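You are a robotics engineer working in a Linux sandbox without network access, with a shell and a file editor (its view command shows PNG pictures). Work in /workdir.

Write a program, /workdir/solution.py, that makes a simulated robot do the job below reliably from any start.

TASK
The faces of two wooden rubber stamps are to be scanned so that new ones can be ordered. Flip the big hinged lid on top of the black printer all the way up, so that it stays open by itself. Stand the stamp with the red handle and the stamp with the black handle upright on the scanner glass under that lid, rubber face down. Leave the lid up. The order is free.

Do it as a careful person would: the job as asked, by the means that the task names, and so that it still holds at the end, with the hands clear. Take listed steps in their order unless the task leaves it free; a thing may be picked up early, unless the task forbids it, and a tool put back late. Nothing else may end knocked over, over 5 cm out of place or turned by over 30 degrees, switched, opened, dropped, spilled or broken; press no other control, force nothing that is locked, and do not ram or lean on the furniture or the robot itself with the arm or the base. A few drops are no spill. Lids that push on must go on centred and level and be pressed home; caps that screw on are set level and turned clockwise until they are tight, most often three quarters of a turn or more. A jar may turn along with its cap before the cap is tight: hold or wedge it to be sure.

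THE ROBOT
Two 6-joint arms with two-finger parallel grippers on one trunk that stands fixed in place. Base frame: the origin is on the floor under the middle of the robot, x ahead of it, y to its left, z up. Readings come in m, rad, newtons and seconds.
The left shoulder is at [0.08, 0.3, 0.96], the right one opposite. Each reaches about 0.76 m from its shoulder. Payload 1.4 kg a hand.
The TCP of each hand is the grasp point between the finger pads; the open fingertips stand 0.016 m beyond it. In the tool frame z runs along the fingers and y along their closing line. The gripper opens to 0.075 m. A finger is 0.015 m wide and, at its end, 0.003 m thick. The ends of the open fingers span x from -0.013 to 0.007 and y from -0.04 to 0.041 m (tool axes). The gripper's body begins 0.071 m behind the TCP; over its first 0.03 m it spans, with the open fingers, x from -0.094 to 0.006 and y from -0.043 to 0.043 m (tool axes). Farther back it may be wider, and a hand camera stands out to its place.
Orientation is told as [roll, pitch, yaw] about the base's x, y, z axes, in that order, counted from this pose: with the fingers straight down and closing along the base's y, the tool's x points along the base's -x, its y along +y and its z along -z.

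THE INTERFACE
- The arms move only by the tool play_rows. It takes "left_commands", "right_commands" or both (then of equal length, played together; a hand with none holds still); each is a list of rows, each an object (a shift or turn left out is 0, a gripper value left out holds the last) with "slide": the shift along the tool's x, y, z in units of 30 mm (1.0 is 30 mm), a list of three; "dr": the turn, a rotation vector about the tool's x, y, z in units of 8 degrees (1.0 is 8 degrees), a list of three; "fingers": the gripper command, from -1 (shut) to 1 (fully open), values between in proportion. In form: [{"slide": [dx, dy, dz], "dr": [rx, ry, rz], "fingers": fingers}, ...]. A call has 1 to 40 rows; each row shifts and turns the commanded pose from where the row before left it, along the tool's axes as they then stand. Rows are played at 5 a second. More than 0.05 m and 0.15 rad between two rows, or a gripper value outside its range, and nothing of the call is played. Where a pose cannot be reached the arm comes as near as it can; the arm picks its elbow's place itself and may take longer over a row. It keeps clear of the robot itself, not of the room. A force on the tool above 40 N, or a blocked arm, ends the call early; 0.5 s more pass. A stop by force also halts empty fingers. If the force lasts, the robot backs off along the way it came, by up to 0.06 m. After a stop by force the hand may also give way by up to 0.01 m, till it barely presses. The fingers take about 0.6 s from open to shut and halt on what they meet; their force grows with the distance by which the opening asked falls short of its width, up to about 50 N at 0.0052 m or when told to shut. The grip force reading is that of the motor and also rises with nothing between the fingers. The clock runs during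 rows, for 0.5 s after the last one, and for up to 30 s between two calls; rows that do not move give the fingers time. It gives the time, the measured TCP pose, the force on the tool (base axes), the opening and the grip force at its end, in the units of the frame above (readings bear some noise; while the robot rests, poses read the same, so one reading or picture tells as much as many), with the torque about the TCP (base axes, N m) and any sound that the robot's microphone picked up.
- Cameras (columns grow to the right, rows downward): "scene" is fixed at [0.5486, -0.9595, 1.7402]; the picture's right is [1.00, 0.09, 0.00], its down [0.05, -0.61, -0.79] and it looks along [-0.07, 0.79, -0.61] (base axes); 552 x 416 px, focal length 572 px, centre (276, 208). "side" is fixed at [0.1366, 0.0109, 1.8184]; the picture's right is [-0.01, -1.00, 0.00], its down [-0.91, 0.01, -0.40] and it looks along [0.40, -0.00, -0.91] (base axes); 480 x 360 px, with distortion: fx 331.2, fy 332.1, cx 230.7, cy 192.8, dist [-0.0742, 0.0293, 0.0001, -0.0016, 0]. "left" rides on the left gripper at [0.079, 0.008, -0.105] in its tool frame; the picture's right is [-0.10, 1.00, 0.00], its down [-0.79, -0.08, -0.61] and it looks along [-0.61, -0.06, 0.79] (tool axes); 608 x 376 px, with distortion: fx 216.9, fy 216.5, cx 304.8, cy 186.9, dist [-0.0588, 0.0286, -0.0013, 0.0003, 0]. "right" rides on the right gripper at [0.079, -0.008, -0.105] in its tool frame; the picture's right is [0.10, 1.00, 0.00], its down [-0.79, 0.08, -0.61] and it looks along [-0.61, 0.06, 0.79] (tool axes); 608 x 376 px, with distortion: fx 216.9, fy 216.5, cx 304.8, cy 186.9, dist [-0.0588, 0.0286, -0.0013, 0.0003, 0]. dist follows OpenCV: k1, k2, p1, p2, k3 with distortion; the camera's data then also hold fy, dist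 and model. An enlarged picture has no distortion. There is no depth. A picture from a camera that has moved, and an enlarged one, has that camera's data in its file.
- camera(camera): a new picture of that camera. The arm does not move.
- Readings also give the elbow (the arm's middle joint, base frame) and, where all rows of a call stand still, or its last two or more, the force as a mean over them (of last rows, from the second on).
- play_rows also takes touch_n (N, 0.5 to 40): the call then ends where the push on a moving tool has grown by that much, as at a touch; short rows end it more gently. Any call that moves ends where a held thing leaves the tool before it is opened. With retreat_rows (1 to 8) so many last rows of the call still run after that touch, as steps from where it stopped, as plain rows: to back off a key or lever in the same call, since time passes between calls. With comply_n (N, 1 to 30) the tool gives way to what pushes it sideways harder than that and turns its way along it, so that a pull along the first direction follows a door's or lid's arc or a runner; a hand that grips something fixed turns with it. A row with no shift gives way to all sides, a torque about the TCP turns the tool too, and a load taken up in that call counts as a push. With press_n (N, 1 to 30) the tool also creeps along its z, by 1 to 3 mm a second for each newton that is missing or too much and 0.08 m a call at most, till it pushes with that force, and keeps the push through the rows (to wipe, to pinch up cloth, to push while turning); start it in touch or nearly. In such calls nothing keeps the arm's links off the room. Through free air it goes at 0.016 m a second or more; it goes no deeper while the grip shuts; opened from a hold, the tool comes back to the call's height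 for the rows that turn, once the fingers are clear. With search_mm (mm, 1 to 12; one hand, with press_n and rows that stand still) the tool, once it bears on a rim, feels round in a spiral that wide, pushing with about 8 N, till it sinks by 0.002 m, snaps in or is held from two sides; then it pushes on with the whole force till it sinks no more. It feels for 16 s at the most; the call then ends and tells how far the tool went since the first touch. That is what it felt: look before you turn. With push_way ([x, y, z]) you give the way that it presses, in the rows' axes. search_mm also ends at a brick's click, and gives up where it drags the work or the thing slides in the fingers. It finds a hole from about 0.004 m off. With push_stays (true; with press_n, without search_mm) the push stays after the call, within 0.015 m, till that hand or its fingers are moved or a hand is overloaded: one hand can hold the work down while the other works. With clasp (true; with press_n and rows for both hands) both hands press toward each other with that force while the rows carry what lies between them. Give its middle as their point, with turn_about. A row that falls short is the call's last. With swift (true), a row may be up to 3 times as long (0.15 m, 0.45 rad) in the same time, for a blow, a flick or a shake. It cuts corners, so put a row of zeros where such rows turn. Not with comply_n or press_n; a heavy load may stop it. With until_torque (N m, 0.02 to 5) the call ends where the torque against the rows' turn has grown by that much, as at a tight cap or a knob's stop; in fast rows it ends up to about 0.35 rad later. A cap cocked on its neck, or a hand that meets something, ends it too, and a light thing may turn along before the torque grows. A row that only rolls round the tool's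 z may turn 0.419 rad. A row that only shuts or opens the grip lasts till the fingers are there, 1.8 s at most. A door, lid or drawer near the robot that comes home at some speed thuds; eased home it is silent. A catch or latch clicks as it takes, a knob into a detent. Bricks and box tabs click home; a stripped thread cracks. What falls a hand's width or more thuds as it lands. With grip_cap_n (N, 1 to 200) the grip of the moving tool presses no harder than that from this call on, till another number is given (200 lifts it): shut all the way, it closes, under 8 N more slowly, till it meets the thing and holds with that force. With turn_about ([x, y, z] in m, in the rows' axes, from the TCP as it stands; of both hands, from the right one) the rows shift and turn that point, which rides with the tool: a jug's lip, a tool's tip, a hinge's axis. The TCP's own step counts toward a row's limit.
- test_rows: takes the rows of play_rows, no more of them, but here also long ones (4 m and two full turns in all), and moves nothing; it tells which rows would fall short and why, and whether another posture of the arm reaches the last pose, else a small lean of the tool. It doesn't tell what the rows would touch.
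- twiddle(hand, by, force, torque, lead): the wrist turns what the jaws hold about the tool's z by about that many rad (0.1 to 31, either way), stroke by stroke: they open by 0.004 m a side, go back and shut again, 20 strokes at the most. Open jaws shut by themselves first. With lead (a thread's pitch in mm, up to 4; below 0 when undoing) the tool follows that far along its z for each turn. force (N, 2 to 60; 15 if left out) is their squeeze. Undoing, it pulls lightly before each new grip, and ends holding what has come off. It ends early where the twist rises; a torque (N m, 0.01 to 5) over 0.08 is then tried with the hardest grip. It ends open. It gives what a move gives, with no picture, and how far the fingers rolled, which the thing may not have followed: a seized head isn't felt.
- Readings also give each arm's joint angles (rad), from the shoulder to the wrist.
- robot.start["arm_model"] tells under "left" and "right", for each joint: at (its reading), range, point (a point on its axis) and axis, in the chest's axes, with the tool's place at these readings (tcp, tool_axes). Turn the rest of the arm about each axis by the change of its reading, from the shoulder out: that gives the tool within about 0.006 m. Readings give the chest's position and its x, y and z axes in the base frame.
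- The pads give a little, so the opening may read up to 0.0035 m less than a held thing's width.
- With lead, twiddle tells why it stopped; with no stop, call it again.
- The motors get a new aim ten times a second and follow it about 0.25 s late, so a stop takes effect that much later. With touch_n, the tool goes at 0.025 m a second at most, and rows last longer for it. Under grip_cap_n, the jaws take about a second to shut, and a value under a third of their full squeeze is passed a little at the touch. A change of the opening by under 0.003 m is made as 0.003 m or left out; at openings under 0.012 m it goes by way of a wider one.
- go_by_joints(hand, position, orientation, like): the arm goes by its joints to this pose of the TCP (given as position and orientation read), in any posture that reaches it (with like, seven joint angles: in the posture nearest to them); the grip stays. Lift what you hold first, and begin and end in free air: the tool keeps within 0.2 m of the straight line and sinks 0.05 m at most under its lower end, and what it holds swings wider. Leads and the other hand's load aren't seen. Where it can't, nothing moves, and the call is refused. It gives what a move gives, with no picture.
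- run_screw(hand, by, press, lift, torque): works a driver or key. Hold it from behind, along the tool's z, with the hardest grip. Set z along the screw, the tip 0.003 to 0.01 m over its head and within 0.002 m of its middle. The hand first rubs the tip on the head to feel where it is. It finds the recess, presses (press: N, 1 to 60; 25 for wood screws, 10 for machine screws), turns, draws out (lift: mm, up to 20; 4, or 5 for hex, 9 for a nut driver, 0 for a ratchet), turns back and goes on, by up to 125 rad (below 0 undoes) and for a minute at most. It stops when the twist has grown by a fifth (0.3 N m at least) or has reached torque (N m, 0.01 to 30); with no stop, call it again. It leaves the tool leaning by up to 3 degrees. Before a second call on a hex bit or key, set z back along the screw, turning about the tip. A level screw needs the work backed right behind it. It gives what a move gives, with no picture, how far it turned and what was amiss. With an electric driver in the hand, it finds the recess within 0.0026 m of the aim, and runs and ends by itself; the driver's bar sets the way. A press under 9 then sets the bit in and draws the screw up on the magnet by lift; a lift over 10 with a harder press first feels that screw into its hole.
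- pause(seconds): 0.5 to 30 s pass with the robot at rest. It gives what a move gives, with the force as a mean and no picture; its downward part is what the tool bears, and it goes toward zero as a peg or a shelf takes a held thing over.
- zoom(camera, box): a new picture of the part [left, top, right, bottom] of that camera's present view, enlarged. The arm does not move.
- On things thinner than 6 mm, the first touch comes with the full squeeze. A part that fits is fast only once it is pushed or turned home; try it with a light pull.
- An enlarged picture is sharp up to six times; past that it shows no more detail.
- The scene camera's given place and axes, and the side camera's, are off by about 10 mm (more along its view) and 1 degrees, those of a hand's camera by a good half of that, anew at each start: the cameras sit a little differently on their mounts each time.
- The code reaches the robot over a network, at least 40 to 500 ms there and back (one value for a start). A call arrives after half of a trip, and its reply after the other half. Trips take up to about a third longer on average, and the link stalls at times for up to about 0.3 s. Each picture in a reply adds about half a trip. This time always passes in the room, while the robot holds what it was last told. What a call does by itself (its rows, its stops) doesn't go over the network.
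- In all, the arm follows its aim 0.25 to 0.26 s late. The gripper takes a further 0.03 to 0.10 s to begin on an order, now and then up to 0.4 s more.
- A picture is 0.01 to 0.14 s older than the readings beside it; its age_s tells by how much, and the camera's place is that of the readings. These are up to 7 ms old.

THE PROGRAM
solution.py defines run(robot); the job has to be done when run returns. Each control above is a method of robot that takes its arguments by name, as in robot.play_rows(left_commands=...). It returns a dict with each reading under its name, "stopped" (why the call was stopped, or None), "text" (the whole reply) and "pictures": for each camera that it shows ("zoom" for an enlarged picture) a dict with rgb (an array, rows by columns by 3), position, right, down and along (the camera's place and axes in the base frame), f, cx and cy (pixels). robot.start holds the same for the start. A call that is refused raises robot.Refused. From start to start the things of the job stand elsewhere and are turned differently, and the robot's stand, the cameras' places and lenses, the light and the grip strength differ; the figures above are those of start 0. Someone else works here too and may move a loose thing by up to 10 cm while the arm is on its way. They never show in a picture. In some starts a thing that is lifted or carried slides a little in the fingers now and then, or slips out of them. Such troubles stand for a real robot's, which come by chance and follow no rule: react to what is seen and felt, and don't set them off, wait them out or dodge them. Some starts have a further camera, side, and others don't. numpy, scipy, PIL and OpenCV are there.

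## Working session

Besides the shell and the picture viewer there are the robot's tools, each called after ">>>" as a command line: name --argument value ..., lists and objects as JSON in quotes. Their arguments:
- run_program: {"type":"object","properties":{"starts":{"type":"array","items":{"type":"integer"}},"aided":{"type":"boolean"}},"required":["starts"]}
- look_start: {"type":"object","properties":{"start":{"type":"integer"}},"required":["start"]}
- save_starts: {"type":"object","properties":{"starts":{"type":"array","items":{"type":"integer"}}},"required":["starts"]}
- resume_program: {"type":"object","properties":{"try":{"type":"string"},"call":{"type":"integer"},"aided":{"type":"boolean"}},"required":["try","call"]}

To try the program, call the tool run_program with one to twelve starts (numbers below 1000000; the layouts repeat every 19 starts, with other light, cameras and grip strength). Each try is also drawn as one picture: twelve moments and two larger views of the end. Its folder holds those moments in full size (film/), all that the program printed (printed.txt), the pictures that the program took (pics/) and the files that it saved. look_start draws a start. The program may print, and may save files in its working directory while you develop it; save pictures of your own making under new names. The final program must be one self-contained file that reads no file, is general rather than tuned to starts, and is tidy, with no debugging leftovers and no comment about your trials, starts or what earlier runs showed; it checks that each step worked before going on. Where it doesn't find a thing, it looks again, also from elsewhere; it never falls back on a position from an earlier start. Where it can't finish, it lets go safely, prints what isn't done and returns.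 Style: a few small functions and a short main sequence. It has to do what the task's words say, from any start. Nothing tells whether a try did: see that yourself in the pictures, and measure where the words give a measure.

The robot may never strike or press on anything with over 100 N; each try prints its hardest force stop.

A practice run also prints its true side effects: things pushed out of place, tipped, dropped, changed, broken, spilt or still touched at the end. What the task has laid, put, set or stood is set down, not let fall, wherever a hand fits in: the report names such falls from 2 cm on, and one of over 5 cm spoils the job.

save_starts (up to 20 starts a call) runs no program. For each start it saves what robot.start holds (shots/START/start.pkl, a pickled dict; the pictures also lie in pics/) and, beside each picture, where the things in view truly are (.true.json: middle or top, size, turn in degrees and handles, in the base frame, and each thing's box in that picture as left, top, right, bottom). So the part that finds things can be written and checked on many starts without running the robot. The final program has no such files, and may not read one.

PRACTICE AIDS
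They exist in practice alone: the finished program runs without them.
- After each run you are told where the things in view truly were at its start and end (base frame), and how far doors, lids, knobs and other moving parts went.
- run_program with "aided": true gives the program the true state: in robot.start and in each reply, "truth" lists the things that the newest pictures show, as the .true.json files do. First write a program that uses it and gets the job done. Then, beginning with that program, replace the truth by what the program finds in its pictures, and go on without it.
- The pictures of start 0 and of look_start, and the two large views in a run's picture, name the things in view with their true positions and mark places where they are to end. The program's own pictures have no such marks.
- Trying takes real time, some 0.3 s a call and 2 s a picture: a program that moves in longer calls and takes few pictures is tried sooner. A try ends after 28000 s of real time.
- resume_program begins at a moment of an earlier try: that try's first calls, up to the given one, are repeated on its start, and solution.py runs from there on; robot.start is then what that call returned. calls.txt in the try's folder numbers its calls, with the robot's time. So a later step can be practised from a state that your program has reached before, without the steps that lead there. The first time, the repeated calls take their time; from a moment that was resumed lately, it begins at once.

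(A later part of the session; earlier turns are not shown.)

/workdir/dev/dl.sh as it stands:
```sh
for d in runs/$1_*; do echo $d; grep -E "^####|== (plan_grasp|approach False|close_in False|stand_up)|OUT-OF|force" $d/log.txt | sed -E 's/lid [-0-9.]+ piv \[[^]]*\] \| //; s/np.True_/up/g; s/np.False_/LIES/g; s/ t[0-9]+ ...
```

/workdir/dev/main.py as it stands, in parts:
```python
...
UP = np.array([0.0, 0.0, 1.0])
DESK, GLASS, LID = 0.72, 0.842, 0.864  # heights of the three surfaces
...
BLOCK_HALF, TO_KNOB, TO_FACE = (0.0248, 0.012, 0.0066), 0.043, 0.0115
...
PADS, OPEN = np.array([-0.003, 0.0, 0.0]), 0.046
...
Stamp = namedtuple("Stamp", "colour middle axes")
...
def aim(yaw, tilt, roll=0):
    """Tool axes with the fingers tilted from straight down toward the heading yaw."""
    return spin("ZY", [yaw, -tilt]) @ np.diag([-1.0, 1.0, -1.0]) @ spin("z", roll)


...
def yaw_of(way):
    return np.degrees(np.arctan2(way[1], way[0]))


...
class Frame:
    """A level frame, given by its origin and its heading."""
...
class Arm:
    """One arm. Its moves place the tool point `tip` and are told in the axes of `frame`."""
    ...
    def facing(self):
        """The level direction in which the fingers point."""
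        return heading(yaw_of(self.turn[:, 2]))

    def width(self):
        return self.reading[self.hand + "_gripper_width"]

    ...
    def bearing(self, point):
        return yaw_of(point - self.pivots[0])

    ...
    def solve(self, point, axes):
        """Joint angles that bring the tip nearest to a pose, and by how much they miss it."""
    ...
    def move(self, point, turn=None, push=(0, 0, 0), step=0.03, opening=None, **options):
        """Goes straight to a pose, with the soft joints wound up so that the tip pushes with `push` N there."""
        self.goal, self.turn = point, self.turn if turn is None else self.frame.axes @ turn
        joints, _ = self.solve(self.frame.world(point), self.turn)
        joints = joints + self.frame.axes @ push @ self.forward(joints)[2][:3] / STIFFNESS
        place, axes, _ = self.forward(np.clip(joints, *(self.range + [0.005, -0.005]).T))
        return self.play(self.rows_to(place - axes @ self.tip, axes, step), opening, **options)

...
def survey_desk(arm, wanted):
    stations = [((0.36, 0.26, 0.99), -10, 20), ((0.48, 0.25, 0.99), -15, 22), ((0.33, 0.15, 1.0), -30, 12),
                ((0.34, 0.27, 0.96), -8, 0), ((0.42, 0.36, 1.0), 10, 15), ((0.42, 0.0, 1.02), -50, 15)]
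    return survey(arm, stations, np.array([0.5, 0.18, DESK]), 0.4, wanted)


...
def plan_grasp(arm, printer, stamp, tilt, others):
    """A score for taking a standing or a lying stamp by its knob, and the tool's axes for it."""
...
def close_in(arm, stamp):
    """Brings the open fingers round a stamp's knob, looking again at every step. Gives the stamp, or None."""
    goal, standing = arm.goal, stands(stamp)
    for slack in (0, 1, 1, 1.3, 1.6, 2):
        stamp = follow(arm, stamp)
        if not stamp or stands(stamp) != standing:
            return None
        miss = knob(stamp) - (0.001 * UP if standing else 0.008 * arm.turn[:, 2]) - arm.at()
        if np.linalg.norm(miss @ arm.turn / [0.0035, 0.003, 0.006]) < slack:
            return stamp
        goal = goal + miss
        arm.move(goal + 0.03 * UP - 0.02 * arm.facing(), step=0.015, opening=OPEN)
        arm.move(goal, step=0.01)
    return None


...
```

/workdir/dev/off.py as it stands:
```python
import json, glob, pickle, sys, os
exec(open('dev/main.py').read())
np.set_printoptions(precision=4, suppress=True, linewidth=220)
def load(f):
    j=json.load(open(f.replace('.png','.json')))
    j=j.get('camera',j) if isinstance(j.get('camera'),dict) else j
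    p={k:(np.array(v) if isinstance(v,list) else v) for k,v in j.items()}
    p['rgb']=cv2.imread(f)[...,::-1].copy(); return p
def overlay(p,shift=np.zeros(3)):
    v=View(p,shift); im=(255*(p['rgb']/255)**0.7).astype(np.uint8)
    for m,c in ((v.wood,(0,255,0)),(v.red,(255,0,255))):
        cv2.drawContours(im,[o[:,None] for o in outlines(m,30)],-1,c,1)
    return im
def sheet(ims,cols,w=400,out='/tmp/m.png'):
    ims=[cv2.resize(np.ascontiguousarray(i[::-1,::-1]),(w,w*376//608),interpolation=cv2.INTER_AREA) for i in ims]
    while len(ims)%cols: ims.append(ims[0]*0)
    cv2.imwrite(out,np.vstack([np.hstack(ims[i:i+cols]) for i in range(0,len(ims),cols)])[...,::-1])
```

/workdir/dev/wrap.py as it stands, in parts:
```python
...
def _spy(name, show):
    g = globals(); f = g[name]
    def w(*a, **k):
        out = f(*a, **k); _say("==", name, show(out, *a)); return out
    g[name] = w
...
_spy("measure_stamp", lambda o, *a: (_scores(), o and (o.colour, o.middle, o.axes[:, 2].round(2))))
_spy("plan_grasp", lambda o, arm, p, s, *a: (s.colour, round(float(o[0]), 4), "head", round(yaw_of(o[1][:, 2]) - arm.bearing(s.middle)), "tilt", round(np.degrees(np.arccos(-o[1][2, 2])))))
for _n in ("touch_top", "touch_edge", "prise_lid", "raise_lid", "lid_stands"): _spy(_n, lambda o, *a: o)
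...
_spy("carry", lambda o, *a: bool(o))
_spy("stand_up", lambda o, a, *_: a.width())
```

>>> run_program --starts '[2500,3013,3000]' --aided true

```text
start 2500: the program ran to its end; ended at 464 s after 381 calls; force stops 0; side effects: true copy stamp tipped; printer lid was not taken as far as it goes; picture: runs/054_start2500/film.png
truly, at the start (base frame, m): scanner lid middle [0.664, -0.07, 0.855], turned to -0.0 degrees (shut 0.0, open 88.0); paid stamp middle [0.436, 0.152, 0.754], turned 44.0 degrees; scanner glass top [0.663, -0.07, 0.842], turned -90.0 degrees; true copy stamp middle [0.389, 0.297, 0.754], turned 48.0 degrees; printer power key middle [0.561, -0.254, 0.864], slid to -0.0 (shut 0.0, open 0.002); printer copy key middle [0.587, -0.254, 0.864], slid to -0.0 (shut 0.0, open 0.002); printer test page key middle [0.613, -0.254, 0.864], slid to -0.0 (shut 0.0, open 0.002); handwritten note middle [0.545, -0.404, 0.75], its own corners [[0.452, -0.452, 0.75], [0.626, -0.471, 0.75], [0.638, -0.356, 0.75], [0.464, -0.338, 0.75]], 100% lying open; printer head cleaning key middle [0.639, -0.254, 0.864], slid to -0.0 (shut 0.0, open 0.002); printer output flap middle [0.535, -0.102, 0.787], turned to 0.0 degrees (shut 0.0, open 88.0); paper slip middle [0.424, -0.095, 0.72], its own corners [[0.415, -0.145, 0.72], [0.474, -0.08, 0.72], [0.434, -0.044, 0.72], [0.375, -0.109, 0.72]], 100% lying open; usb lead middle [0.544, -0.543, 0.768]; power strip switch middle [0.667, -0.431, 0.783], turned to 12.0 degrees (shut -12.0, open 12.0); paper cassette middle [0.609, -0.102, 0.734], slid to 0.0 (shut 0.0, open 0.165); wad of copy paper middle [0.623, -0.102, 0.733], turned -90.0 degrees; printer plug middle [0.711, -0.421, 0.784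], turned 12.0 degrees
truly, at the end (base frame, m): scanner lid middle [0.664, -0.07, 0.855], turned to -0.0 degrees (shut 0.0, open 88.0); paid stamp middle [0.436, 0.152, 0.754], turned 45.0 degrees; scanner glass top [0.663, -0.07, 0.842], turned -90.0 degrees; true copy stamp middle [0.504, 0.134, 0.733], turned -173.0 degrees; printer power key middle [0.561, -0.254, 0.864], slid to -0.0 (shut 0.0, open 0.002); printer copy key middle [0.587, -0.254, 0.864], slid to -0.0 (shut 0.0, open 0.002); printer test page key middle [0.613, -0.254, 0.864], slid to -0.0 (shut 0.0, open 0.002); handwritten note middle [0.545, -0.404, 0.75], its own corners [[0.452, -0.452, 0.75], [0.626, -0.471, 0.75], [0.638, -0.356, 0.75], [0.464, -0.338, 0.75]], 100% lying open; printer head cleaning key middle [0.639, -0.254, 0.864], slid to -0.0 (shut 0.0, open 0.002); printer output flap middle [0.535, -0.102, 0.787], turned to 0.0 degrees (shut 0.0, open 88.0); paper slip middle [0.424, -0.095, 0.72], its own corners [[0.415, -0.145, 0.72], [0.474, -0.08, 0.72], [0.434, -0.044, 0.72], [0.375, -0.109, 0.72]], 100% lying open; usb lead middle [0.544, -0.543, 0.768]; power strip switch middle [0.667, -0.431, 0.783], turned to 12.0 degrees (shut -12.0, open 12.0); paper cassette middle [0.609, -0.102, 0.734], slid to 0.0 (shut 0.0, open 0.165); wad of copy paper middle [0.623, -0.102, 0.733], turned -90.0 degrees; printer plug middle [0.711, -0.421, 0.784], turned 12.0 degrees
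truly, parts that move: scanner lid turns from 0 (shut) to 88 (open) degrees: -0 at the start, -0 to -0 on the way, -0 at the end; printer power key slides from 0 (shut) to 2 (open) mm: -0 at the start, -0 to -0 on the way, -0 at the end; printer copy key slides from 0 (shut) to 2 (open) mm: -0 at the start, -0 to -0 on the way, -0 at the end; printer test page key slides from 0 (shut) to 2 (open) mm: -0 at the start, -0 to -0 on the way, -0 at the end; printer head cleaning key slides from 0 (shut) to 2 (open) mm: -0 at the start, -0 to -0 on the way, -0 at the end; printer output flap turns from 0 (shut) to 88 (open) degrees: 0 at the start, 0 to 0 on the way, 0 at the end; power strip switch turns from -12 (shut) to 12 (open) degrees: 12 at the start, 12 to 12 on the way, 12 at the end; paper cassette slides from 0 (shut) to 165 (open) mm: 0 at the start, 0 to 0 on the way, 0 at the end

start 3013: the program ran to its end; ended at 540 s after 401 calls; force stops 1, the hardest at 40 N; side effects: paid stamp tipped; printer lid was not taken as far as it goes; picture: runs/054_start3013/film.png
truly, at the start (base frame, m): scanner lid middle [0.664, -0.07, 0.855], turned to -0.0 degrees (shut 0.0, open 88.0); paid stamp middle [0.436, 0.152, 0.754], turned 44.0 degrees; scanner glass top [0.663, -0.07, 0.842], turned -90.0 degrees; true copy stamp middle [0.389, 0.297, 0.754], turned 48.0 degrees; printer power key middle [0.561, -0.254, 0.864], slid to -0.0 (shut 0.0, open 0.002); printer copy key middle [0.587, -0.254, 0.864], slid to -0.0 (shut 0.0, open 0.002); printer test page key middle [0.613, -0.254, 0.864], slid to -0.0 (shut 0.0, open 0.002); handwritten note middle [0.545, -0.404, 0.75], its own corners [[0.452, -0.452, 0.75], [0.626, -0.471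, 0.75], [0.638, -0.356, 0.75], [0.464, -0.338, 0.75]], 100% lying open; printer head cleaning key middle [0.639, -0.254, 0.864], slid to -0.0 (shut 0.0, open 0.002); printer output flap middle [0.535, -0.102, 0.787], turned to 0.0 degrees (shut 0.0, open 88.0); paper slip middle [0.424, -0.095, 0.72], its own corners [[0.415, -0.145, 0.72], [0.474, -0.08, 0.72], [0.434, -0.044, 0.72], [0.375, -0.109, 0.72]], 100% lying open; usb lead middle [0.544, -0.543, 0.768]; power strip switch middle [0.667, -0.431, 0.783], turned to 12.0 degrees (shut -12.0, open 12.0); paper cassette middle [0.609, -0.102, 0.734], slid to 0.0 (shut 0.0, open 0.165); wad of copy paper middle [0.623, -0.102, 0.733], turned -90.0 degrees; printer plug middle [0.711, -0.421, 0.784], turned 12.0 degrees
truly, at the end (base frame, m): scanner lid middle [0.664, -0.07, 0.855], turned to -0.0 degrees (shut 0.0, open 88.0); paid stamp middle [0.467, 0.106, 0.733], turned -174.0 degrees; scanner glass top [0.663, -0.07, 0.842], turned -90.0 degrees; true copy stamp middle [0.389, 0.297, 0.754], turned 48.0 degrees; printer power key middle [0.561, -0.254, 0.864], slid to -0.0 (shut 0.0, open 0.002); printer copy key middle [0.587, -0.254, 0.864], slid to -0.0 (shut 0.0, open 0.002); printer test page key middle [0.613, -0.254, 0.864], slid to -0.0 (shut 0.0, open 0.002); handwritten note middle [0.545, -0.404, 0.75], its own corners [[0.452, -0.452, 0.75], [0.626, -0.471, 0.75], [0.638, -0.356, 0.75], [0.464, -0.338, 0.75]], 100% lying open; printer head cleaning key middle [0.639, -0.254, 0.864], slid to -0.0 (shut 0.0, open 0.002); printer output flap middle [0.535, -0.102, 0.787], turned to 0.0 degrees (shut 0.0, open 88.0); paper slip middle [0.424, -0.095, 0.72], its own corners [[0.415, -0.145,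 0.72], [0.474, -0.08, 0.72], [0.434, -0.044, 0.72], [0.375, -0.109, 0.72]], 100% lying open; usb lead middle [0.544, -0.543, 0.768]; power strip switch middle [0.667, -0.431, 0.783], turned to 12.0 degrees (shut -12.0, open 12.0); paper cassette middle [0.609, -0.102, 0.734], slid to 0.0 (shut 0.0, open 0.165); wad of copy paper middle [0.623, -0.102, 0.733], turned -90.0 degrees; printer plug middle [0.711, -0.421, 0.784], turned 12.0 degrees
truly, parts that move: scanner lid turns from 0 (shut) to 88 (open) degrees: -0 at the start, -0 to -0 on the way, -0 at the end; printer power key slides from 0 (shut) to 2 (open) mm: -0 at the start, -0 to -0 on the way, -0 at the end; printer copy key slides from 0 (shut) to 2 (open) mm: -0 at the start, -0 to -0 on the way, -0 at the end; printer test page key slides from 0 (shut) to 2 (open) mm: -0 at the start, -0 to -0 on the way, -0 at the end; printer head cleaning key slides from 0 (shut) to 2 (open) mm: -0 at the start, -0 to -0 on the way, -0 at the end; printer output flap turns from 0 (shut) to 88 (open) degrees: 0 at the start, 0 to 0 on the way, 0 at the end; power strip switch turns from -12 (shut) to 12 (open) degrees: 12 at the start, 12 to 12 on the way, 12 at the end; paper cassette slides from 0 (shut) to 165 (open) mm: 0 at the start, 0 to 0 on the way, 0 at the end

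start 3000: the program ran to its end; ended at 752 s after 508 calls; force stops 7, the hardest at 261 N; side effects: printer lid was not taken as far as it goes; picture: runs/054_start3000/film.png
truly, at the start (base frame, m): scanner lid middle [0.714, -0.02, 0.855], turned to -0.0 degrees (shut 0.0, open 88.0); paid stamp middle [0.449, 0.249, 0.754], turned -60.0 degrees; scanner glass top [0.713, -0.02, 0.842], turned -90.0 degrees; true copy stamp middle [0.611, 0.412, 0.754], turned -62.0 degrees; printer power key middle [0.611, -0.204, 0.864], slid to -0.0 (shut 0.0, open 0.002); handwritten note middle [0.595, -0.354, 0.75], its own corners [[0.502, -0.402, 0.75], [0.676, -0.421, 0.75], [0.688, -0.306, 0.75], [0.514, -0.288, 0.75]], 100% lying open; printer copy key middle [0.637, -0.204, 0.864], slid to -0.0 (shut 0.0, open 0.002); printer test page key middle [0.663, -0.204, 0.864], slid to -0.0 (shut 0.0, open 0.002); usb lead middle [0.594, -0.493, 0.768]; printer head cleaning key middle [0.689, -0.204, 0.864], slid to -0.0 (shut 0.0, open 0.002); paper slip middle [0.474, -0.045, 0.72], its own corners [[0.465, -0.095, 0.72], [0.524, -0.03, 0.72], [0.484, 0.006, 0.72], [0.425, -0.059, 0.72]], 100% lying open; printer output flap middle [0.585, -0.052, 0.787], turned to 0.0 degrees (shut 0.0, open 88.0); calculator zero key middle [0.511, -0.587, 0.781], slid to -0.0 (shut 0.0, open 0.002); calculator point key middle [0.53, -0.59, 0.781], slid to -0.0 (shut 0.0, open 0.002); power strip switch middle [0.717, -0.381, 0.783], turned to 12.0 degrees (shut -12.0, open 12.0); calculator double zero key middle [0.507, -0.607, 0.781], slid to -0.0 (shut 0.0, open 0.002)
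truly, at the end (base frame, m): scanner lid middle [0.724, -0.025, 0.855], turned to -0.0 degrees (shut 0.0, open 88.0); paid stamp middle [0.397, 0.221, 0.754], turned -71.0 degrees; scanner glass top [0.723, -0.026, 0.842], turned -90.0 degrees; true copy stamp middle [0.611, 0.412, 0.754], turned -62.0 degrees; printer power key middle [0.621, -0.21, 0.864], slid to -0.0 (shut 0.0, open 0.002); handwritten note middle [0.595, -0.354, 0.75], its own corners [[0.502, -0.402, 0.75], [0.676, -0.421, 0.75], [0.688, -0.306, 0.75], [0.514, -0.288, 0.75]], 100% lying open; printer copy key middle [0.647, -0.21, 0.864], slid to -0.0 (shut 0.0, open 0.002); printer test page key middle [0.673, -0.21, 0.864], slid to -0.0 (shut 0.0, open 0.002); usb lead middle [0.594, -0.493, 0.768]; paper slip middle [0.474, -0.045, 0.72], its own corners [[0.465, -0.095, 0.72], [0.524, -0.03, 0.72], [0.484, 0.006, 0.72], [0.425, -0.059, 0.72]], 100% lying open; printer head cleaning key middle [0.699, -0.21, 0.864], slid to -0.0 (shut 0.0, open 0.002); printer output flap middle [0.595, -0.058, 0.787], turned to 0.0 degrees (shut 0.0, open 88.0); calculator zero key middle [0.511, -0.587, 0.781], slid to -0.0 (shut 0.0, open 0.002); calculator point key middle [0.53, -0.59, 0.781], slid to -0.0 (shut 0.0, open 0.002); power strip switch middle [0.717, -0.381, 0.783], turned to 12.0 degrees (shut -12.0, open 12.0); calculator double zero key middle [0.507, -0.607, 0.781], slid to -0.0 (shut 0.0, open 0.002)
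truly, parts that move: scanner lid turns from 0 (shut) to 88 (open) degrees: -0 at the start, -0 to -0 on the way, -0 at the end; printer power key slides from 0 (shut) to 2 (open) mm: -0 at the start, -0 to -0 on the way, -0 at the end; printer copy key slides from 0 (shut) to 2 (open) mm: -0 at the start, -0 to -0 on the way, -0 at the end; printer test page key slides from 0 (shut) to 2 (open) mm: -0 at the start, -0 to -0 on the way, -0 at the end; printer head cleaning key slides from 0 (shut) to 2 (open) mm: -0 at the start, -0 to -0 on the way, -0 at the end; printer output flap turns from 0 (shut) to 88 (open) degrees: 0 at the start, 0 to 0 on the way, 0 at the end; calculator zero key slides from 0 (shut) to 2 (open) mm: -0 at the start, -0 to -0 on the way, -0 at the end; calculator point key slides from 0 (shut) to 2 (open) mm: -0 at the start, -0 to -0 on the way, -0 at the end
```

```bash
cd /workdir; cp dev/main_v11.py solution.py; sh dev/dl.sh 054
```

```text
runs/054_start2500
;R 0 black: up red: up paid 0.436 0.152 0.754 y44 t0 | true 0.389 0.297 0.754 y48 t0; black -0.003 head -35 tilt 55;dropped black
R 1 black: LIES red: up paid 0.436 0.152 0.754 y44 t0 | true 0.476 0.242 0.733 y82 t91; black -0.0024 head 9 tilt 10;close_in False
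R 2 black: LIES red: up paid 0.436 0.152 0.754 y44 t0 | true 0.475 0.242 0.733 y83 t91; black -0.0024 head 9 tilt 10;close_in False
R 3 black: LIES red: up paid 0.436 0.152 0.754 y44 t0 | true 0.475 0.242 0.733 y83 t91; black -0.0024 head 9 tilt 10;close_in False
R 4 black: LIES red: up paid 0.436 0.152 0.754 y44 t0 | true 0.475 0.242 0.733 y83 t91; black -0.0024 head 10 tilt 10;close_in False
R 5 black: LIES red: up paid 0.436 0.152 0.754 y44 t0 | true 0.475 0.243 0.733 y84 t91; black -0.0024 head 11 tilt 10;close_in False
R 6 black: LIES red: up paid 0.436 0.152 0.754 y44 t0 | true 0.475 0.243 0.733 y84 t91; black -0.0024 head 10 tilt 10;stand_up 0.0237
R 7 red: up black: LIES paid 0.436 0.152 0.754 y44 t0 | true 0.498 0.219 0.733 y-173 t91; black -0.0 head -68 tilt 40;close_in False
R 8 red: up black: LIES paid 0.436 0.152 0.754 y44 t0 | true 0.498 0.219 0.733 y-173 t91; black -0.0002 head -70 tilt 40;close_in False
R 9 black: LIES red: up paid 0.436 0.152 0.754 y44 t0 | true 0.504 0.134 0.733 y-173 t91; black -0.028 head -59 tilt 40;approach False
R 10 black: LIES red: up paid 0.436 0.152 0.754 y44 t0 | true 0.504 0.134 0.733 y-173 t91; black -0.028 head -59 tilt 40;approach False
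R 11 red: up black: LIES paid 0.436 0.152 0.754 y44 t0 | true 0.504 0.134 0.733 y-173 t91; black -0.0124 head -59 tilt 40;close_in False
R 12 black: LIES red: up paid 0.436 0.152 0.754 y45 t0 | true 0.504 0.134 0.733 y-173 t91; black -0.028 head -58 tilt 40;approach False
R 13 black: LIES red: up paid 0.436 0.152 0.754 y45 t0 | true 0.504 0.134 0.733 y-173 t91; black -0.0281 head -54 tilt 40;approach False;end paid 0.436 0.152 0.754 y45 t0 | true 0.504 0.134 0.733 y-173 t91;
runs/054_start3000
;R 0 black: up red: up paid 0.449 0.249 0.754 y-60 t0 | true 0.611 0.412 0.754 y-62 t0; red -0.0 head 0 tilt 55;dropped red
R 1 black: up red: up paid 0.474 0.228 0.754 y-138 t0 | true 0.611 0.412 0.754 y-62 t0; red -0.0 head 0 tilt 55;dropped red
R 2 black: up red: LIES paid 0.477 0.287 0.733 y176 t91 | true 0.611 0.412 0.754 y-62 t0; red -0.0 head 87 tilt 40;close_in False
R 3 black: up red: LIES paid 0.479 0.287 0.733 y178 t91 | true 0.611 0.412 0.754 y-62 t0; red -0.0 head 90 tilt 40;close_in False
R 4 black: up red: LIES paid 0.479 0.287 0.733 y178 t91 | true 0.611 0.412 0.754 y-62 t0; red -0.0 head 90 tilt 40;close_in:711 el68 stopped in row 12 left hand: the force on the tool passed its limit at 42 N the reading paid 0.477 0.291 0.;close_in:712 el67 stopped in row 14 left hand: the force on the tool passed its limit at 43 N the reading paid 0.475 0.293 0.;close_in:711 el71 stopped in row 10 left hand: the force on the tool passed its limit at 44 N the reading paid 0.474 0.294 0.;close_in:712 el74 stopped in row 13 left hand: the force on the tool passed its limit at 43 N the reading paid 0.473 0.295 0.;close_in:711 el80 stopped in row 10 left hand: the force on the tool passed its limit at 47 N the reading paid 0.472 0.297 0.;close_in:712 el83 stopped in row 13 left hand: the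 force on the tool passed its limit at 42 N the reading paid 0.469 0.3 0.73;close_in False
R 5 black: up red: LIES paid 0.469 0.3 0.733 y155 t91 | true 0.611 0.412 0.754 y-62 t0; red -0.0 head 65 tilt 40;stand_up 0.0
R 6 black: up red: LIES paid 0.462 0.293 0.733 y159 t91 | true 0.611 0.412 0.754 y-62 t0; red -0.0001 head 70 tilt 40;stand_up 0.0235
R 7 black: up red: up paid 0.469 0.296 0.754 y-164 t0 | true 0.611 0.412 0.754 y-62 t0; red -0.0 head 0 tilt 55;dropped red
R 8 black: up red: up paid 0.431 0.308 0.754 y-130 t0 | true 0.611 0.412 0.754 y-62 t0; red -0.0 head 0 tilt 55;dropped red
R 9 black: up red: LIES paid 0.478 0.169 0.733 y-118 t91 | true 0.611 0.412 0.754 y-62 t0; red -0.0024 head -8 tilt 10;stand_up 0.0
R 10 black: up red: LIES paid 0.5 0.155 0.733 y-121 t91 | true 0.611 0.412 0.754 y-62 t0; red -0.0024 head -11 tilt 10;close_in:712 el14 stopped in row 8 left hand: the force on the tool passed its limit at 261 N the reading paid 0.499 0.159 0.;close_in False
R 11 black: up red: LIES paid 0.499 0.159 0.733 y-113 t91 | true 0.611 0.412 0.754 y-62 t0; red -0.0024 head -2 tilt 10;stand_up 0.0235
R 12 black: up red: LIES paid 0.522 0.129 0.733 y-2 t91 | true 0.611 0.412 0.754 y-62 t0; red -0.0 head -67 tilt 40;stand_up 0.0
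R 13 black: up red: up paid 0.494 0.158 0.754 y-49 t0 | true 0.611 0.412 0.754 y-62 t0; red -0.0 head 0 tilt 55;dropped red;end paid 0.397 0.221 0.754 y-71 t0 | true 0.611 0.412 0.754 y-62 t0;
runs/054_start3013
;R 0 black: up red: up paid 0.436 0.152 0.754 y44 t0 | true 0.389 0.297 0.754 y48 t0; red -0.0 head 0 tilt 55;dropped red
R 1 black: up red: LIES paid 0.549 0.226 0.733 y64 t91 | true 0.389 0.297 0.754 y48 t0; red -0.0024 head -10 tilt 10;close_in False;withdraw:770 el24 stopped in row 2 left hand: the force on the tool passed its limit at 40 N the readings paid 0.548 0.226 0.
R 2 black: up red: LIES paid 0.548 0.226 0.733 y65 t91 | true 0.389 0.297 0.754 y48 t0; red -0.0024 head -9 tilt 10;close_in False
R 3 black: up red: LIES paid 0.548 0.226 0.733 y65 t91 | true 0.389 0.297 0.754 y48 t0; red -0.0024 head -9 tilt 10;close_in False;withdraw:775 el36  OOR
R 4 black: up red: LIES paid 0.505 0.241 0.733 y65 t91 | true 0.389 0.297 0.754 y48 t0; red -0.0025 head -11 tilt 10;stand_up 0.0
R 5 black: up red: LIES paid 0.492 0.242 0.733 y64 t91 | true 0.389 0.297 0.754 y48 t0; red -0.0025 head -13 tilt 10;stand_up 0.0231
R 6 black: up red: LIES paid 0.508 0.205 0.733 y-176 t91 | true 0.389 0.297 0.754 y48 t0; red -0.0 head -65 tilt 40;stand_up 0.0235
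R 7 black: up red: up paid 0.517 0.208 0.754 y157 t0 | true 0.389 0.297 0.754 y48 t0; red -0.0012 head 12 tilt 55;dropped red
R 8 black: up red: LIES paid 0.467 0.106 0.733 y-174 t91 | true 0.389 0.297 0.754 y48 t0; red -0.0031 head -54 tilt 35;close_in False
R 9 black: up red: LIES paid 0.467 0.106 0.733 y-174 t91 | true 0.389 0.297 0.754 y48 t0; red -0.0031 head -54 tilt 35;close_in False
R 10 black: up red: LIES paid 0.467 0.106 0.733 y-174 t91 | true 0.389 0.297 0.754 y48 t0; red -0.0031 head -54 tilt 35;close_in False
R 11 black: up red: LIES paid 0.467 0.106 0.733 y-174 t91 | true 0.389 0.297 0.754 y48 t0; red -0.0031 head -54 tilt 35;close_in False
R 12 black: up red: LIES paid 0.467 0.106 0.733 y-174 t91 | true 0.389 0.297 0.754 y48 t0; red -0.0031 head -54 tilt 35;close_in False
R 13 black: up red: LIES paid 0.467 0.106 0.733 y-174 t91 | true 0.389 0.297 0.754 y48 t0; red -0.0031 head -54 tilt 35;close_in False;end paid 0.467 0.106 0.733 y-174 t91 | true 0.389 0.297 0.754 y48 t0;
```

```bash
cd /workdir; cp dev/main.py dev/main_righting_rejected.py; cp dev/main_v11.py dev/main.py
echo "close_in/approach short moves in normal runs:"; grep -hE "^(close_in|approach|withdraw|carry|set_down)" runs/02[5-9]*/log.txt runs/032*/log.txt runs/04[1-8]*/log.txt | grep -E "OUT-OF|stopped" | cut -c1-200 | head; grep -hE "^close_in" runs/04[1-8]*/log.txt | grep -o " el[0-9]*" | tr -d ' el' | sort -n | sed -n '1p;$p'
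python - <<'E'
s=open('/workdir/dev/main.py').read()
def rep(a,b):
    global s
    assert s.count(a)==1,(s.count(a),a)
    s=s.replace(a,b)
rep('''                ((0.42, 0.36, 1.0), 10, 15), ((0.42, 0.0, 1.02), -50, 15)]''','''                ((0.34, 0.27, 0.96), -8, 0), ((0.42, 0.36, 1.0), 10, 15), ((0.42, 0.0, 1.02), -50, 15)]''')
rep('''        arm.move(goal + 0.03 * UP - 0.02 * arm.facing(), step=0.015, opening=OPEN)
        arm.move(goal, step=0.01)
    return None''','''        if not (arm.move(goal + 0.03 * UP - 0.02 * arm.facing(), step=0.015, opening=OPEN) and arm.move(goal, step=0.01)):
            break
    return None''')
open('/workdir/dev/main.py','w').write(s)
w=open('/workdir/dev/wrap.py').read()
w=w.replace('(s.colour, round(float(o[0]), 4), "head", round(yaw_of(o[1][:, 2]) - arm.bearing(s.middle)), "tilt", round(np.degrees(np.arccos(-o[1][2, 2]))))','(s.colour, round(o[0], 4), round(o[1] - arm.bearing(s.middle)))').replace('_spy("stand_up", lambda o, a, *_: a.width())\n','')
open('/workdir/dev/wrap.py','w').write(w)
E
diff dev/main_v10.py dev/main.py; grep -h "^stand_by" runs/053_start2500/log.txt | grep "\[0.3[34][0-9]* *0.2[67]" | cut -c1-140 | head -3
cat > /tmp/t34.py <<'E'
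exec(open('dev/off.py').read())
class R: start=pickle.load(open('shots/0/start.pkl','rb'))
arm=Arm(R,'left')
for xy,t in [((0.61,0.41),60),((0.71,0.41),60),((0.66,0.5),60),((0.61,0.36),46),((0.66,0.38),52),((0.68,0.2),60),((0.3,0.2),46),((0.3,0.3),60)]:
    st=Stamp('red',np.array([*xy,DESK+TO_FACE]),np.eye(3)); sc,yaw=plan_grasp(arm,Frame([0.7,-0.2,LID]),st,t,[])
    j,m=arm.solve(st.middle+TO_KNOB*UP,aim(yaw,t)); print(xy,t,round(sc,4),round(yaw-arm.bearing(st.middle)),np.degrees(j).round(),round(m,4))
E
python /tmp/t34.py
```

```text
close_in/approach short moves in normal runs:
103
160
375c375
<         if np.linalg.norm(shift) < 0.02 and np.linalg.norm(across[0] @ (tips[0] - view.place - shift)) < 0.002:
---
>         if np.linalg.norm(shift) < 0.04 and np.linalg.norm(across[0] @ (tips[0] - view.place - shift)) < 0.002:
491c491
<                 ((0.42, 0.36, 1.0), 10, 15), ((0.42, 0.0, 1.02), -50, 15)]
---
>                 ((0.34, 0.27, 0.96), -8, 0), ((0.42, 0.36, 1.0), 10, 15), ((0.42, 0.0, 1.02), -50, 15)]
686,687c686,687
<         arm.move(goal + 0.03 * UP - 0.02 * arm.facing(), step=0.015, opening=OPEN)
<         arm.move(goal, step=0.01)
---
>         if not (arm.move(goal + 0.03 * UP - 0.02 * arm.facing(), step=0.015, opening=OPEN) and arm.move(goal, step=0.01)):
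>             break
stand_by:201 t79 [0.3408 0.2685 0.9633] e [ 0.9 -1.5  3.4] [-0. -1. -0.] F [-0. -0.  0.] w 0.0 el97  lid -0.0 piv [0.789, -0.102] | paid [0.
stand_by:201 t143 [0.3431 0.2717 0.9612] e [3.  1.8 1.3] [-0. -1. -0.] F [-5.  1. -2.] w 0.0 el97  lid -0.0 piv [0.789, -0.102] | paid [0.49
(0.61, 0.41) 60 -0.0 0 [-11.  50. 107. -37.  90.  -0.] 0.0
(0.71, 0.41) 60 -0.0 0 [-10.  66.  71. -17.  90.  -0.] 0.0
(0.66, 0.5) 60 -0.0 0 [-18.  60.  83. -23.  90.  -0.] 0.0
(0.61, 0.36) 46 -0.0 0 [ -6.  48.  96. -10.  90.  -0.] 0.0
(0.66, 0.38) 52 -0.0 0 [ -8.  56.  84. -13.  90.  -0.] 0.0
(0.68, 0.2) 60 -0.0 0 [  9.  60.  84. -24.  90.  -0.] 0.0
(0.3, 0.2) 46 -0.0048 48 [ 41.  13. 157. -11. 131.  58.] 0.0
(0.3, 0.3) 60 -0.006 -60 [-31.  23. 151.   8.  30. -92.] 0.0
```

```bash
cd /workdir; cp dev/main.py dev/main_v12.py; cp dev/main.py solution.py; python -m py_compile solution.py && grep -nE "open\(|truth|_say|pickle|imwrite" solution.py; wc -l solution.py
```

```text
761 solution.py
```

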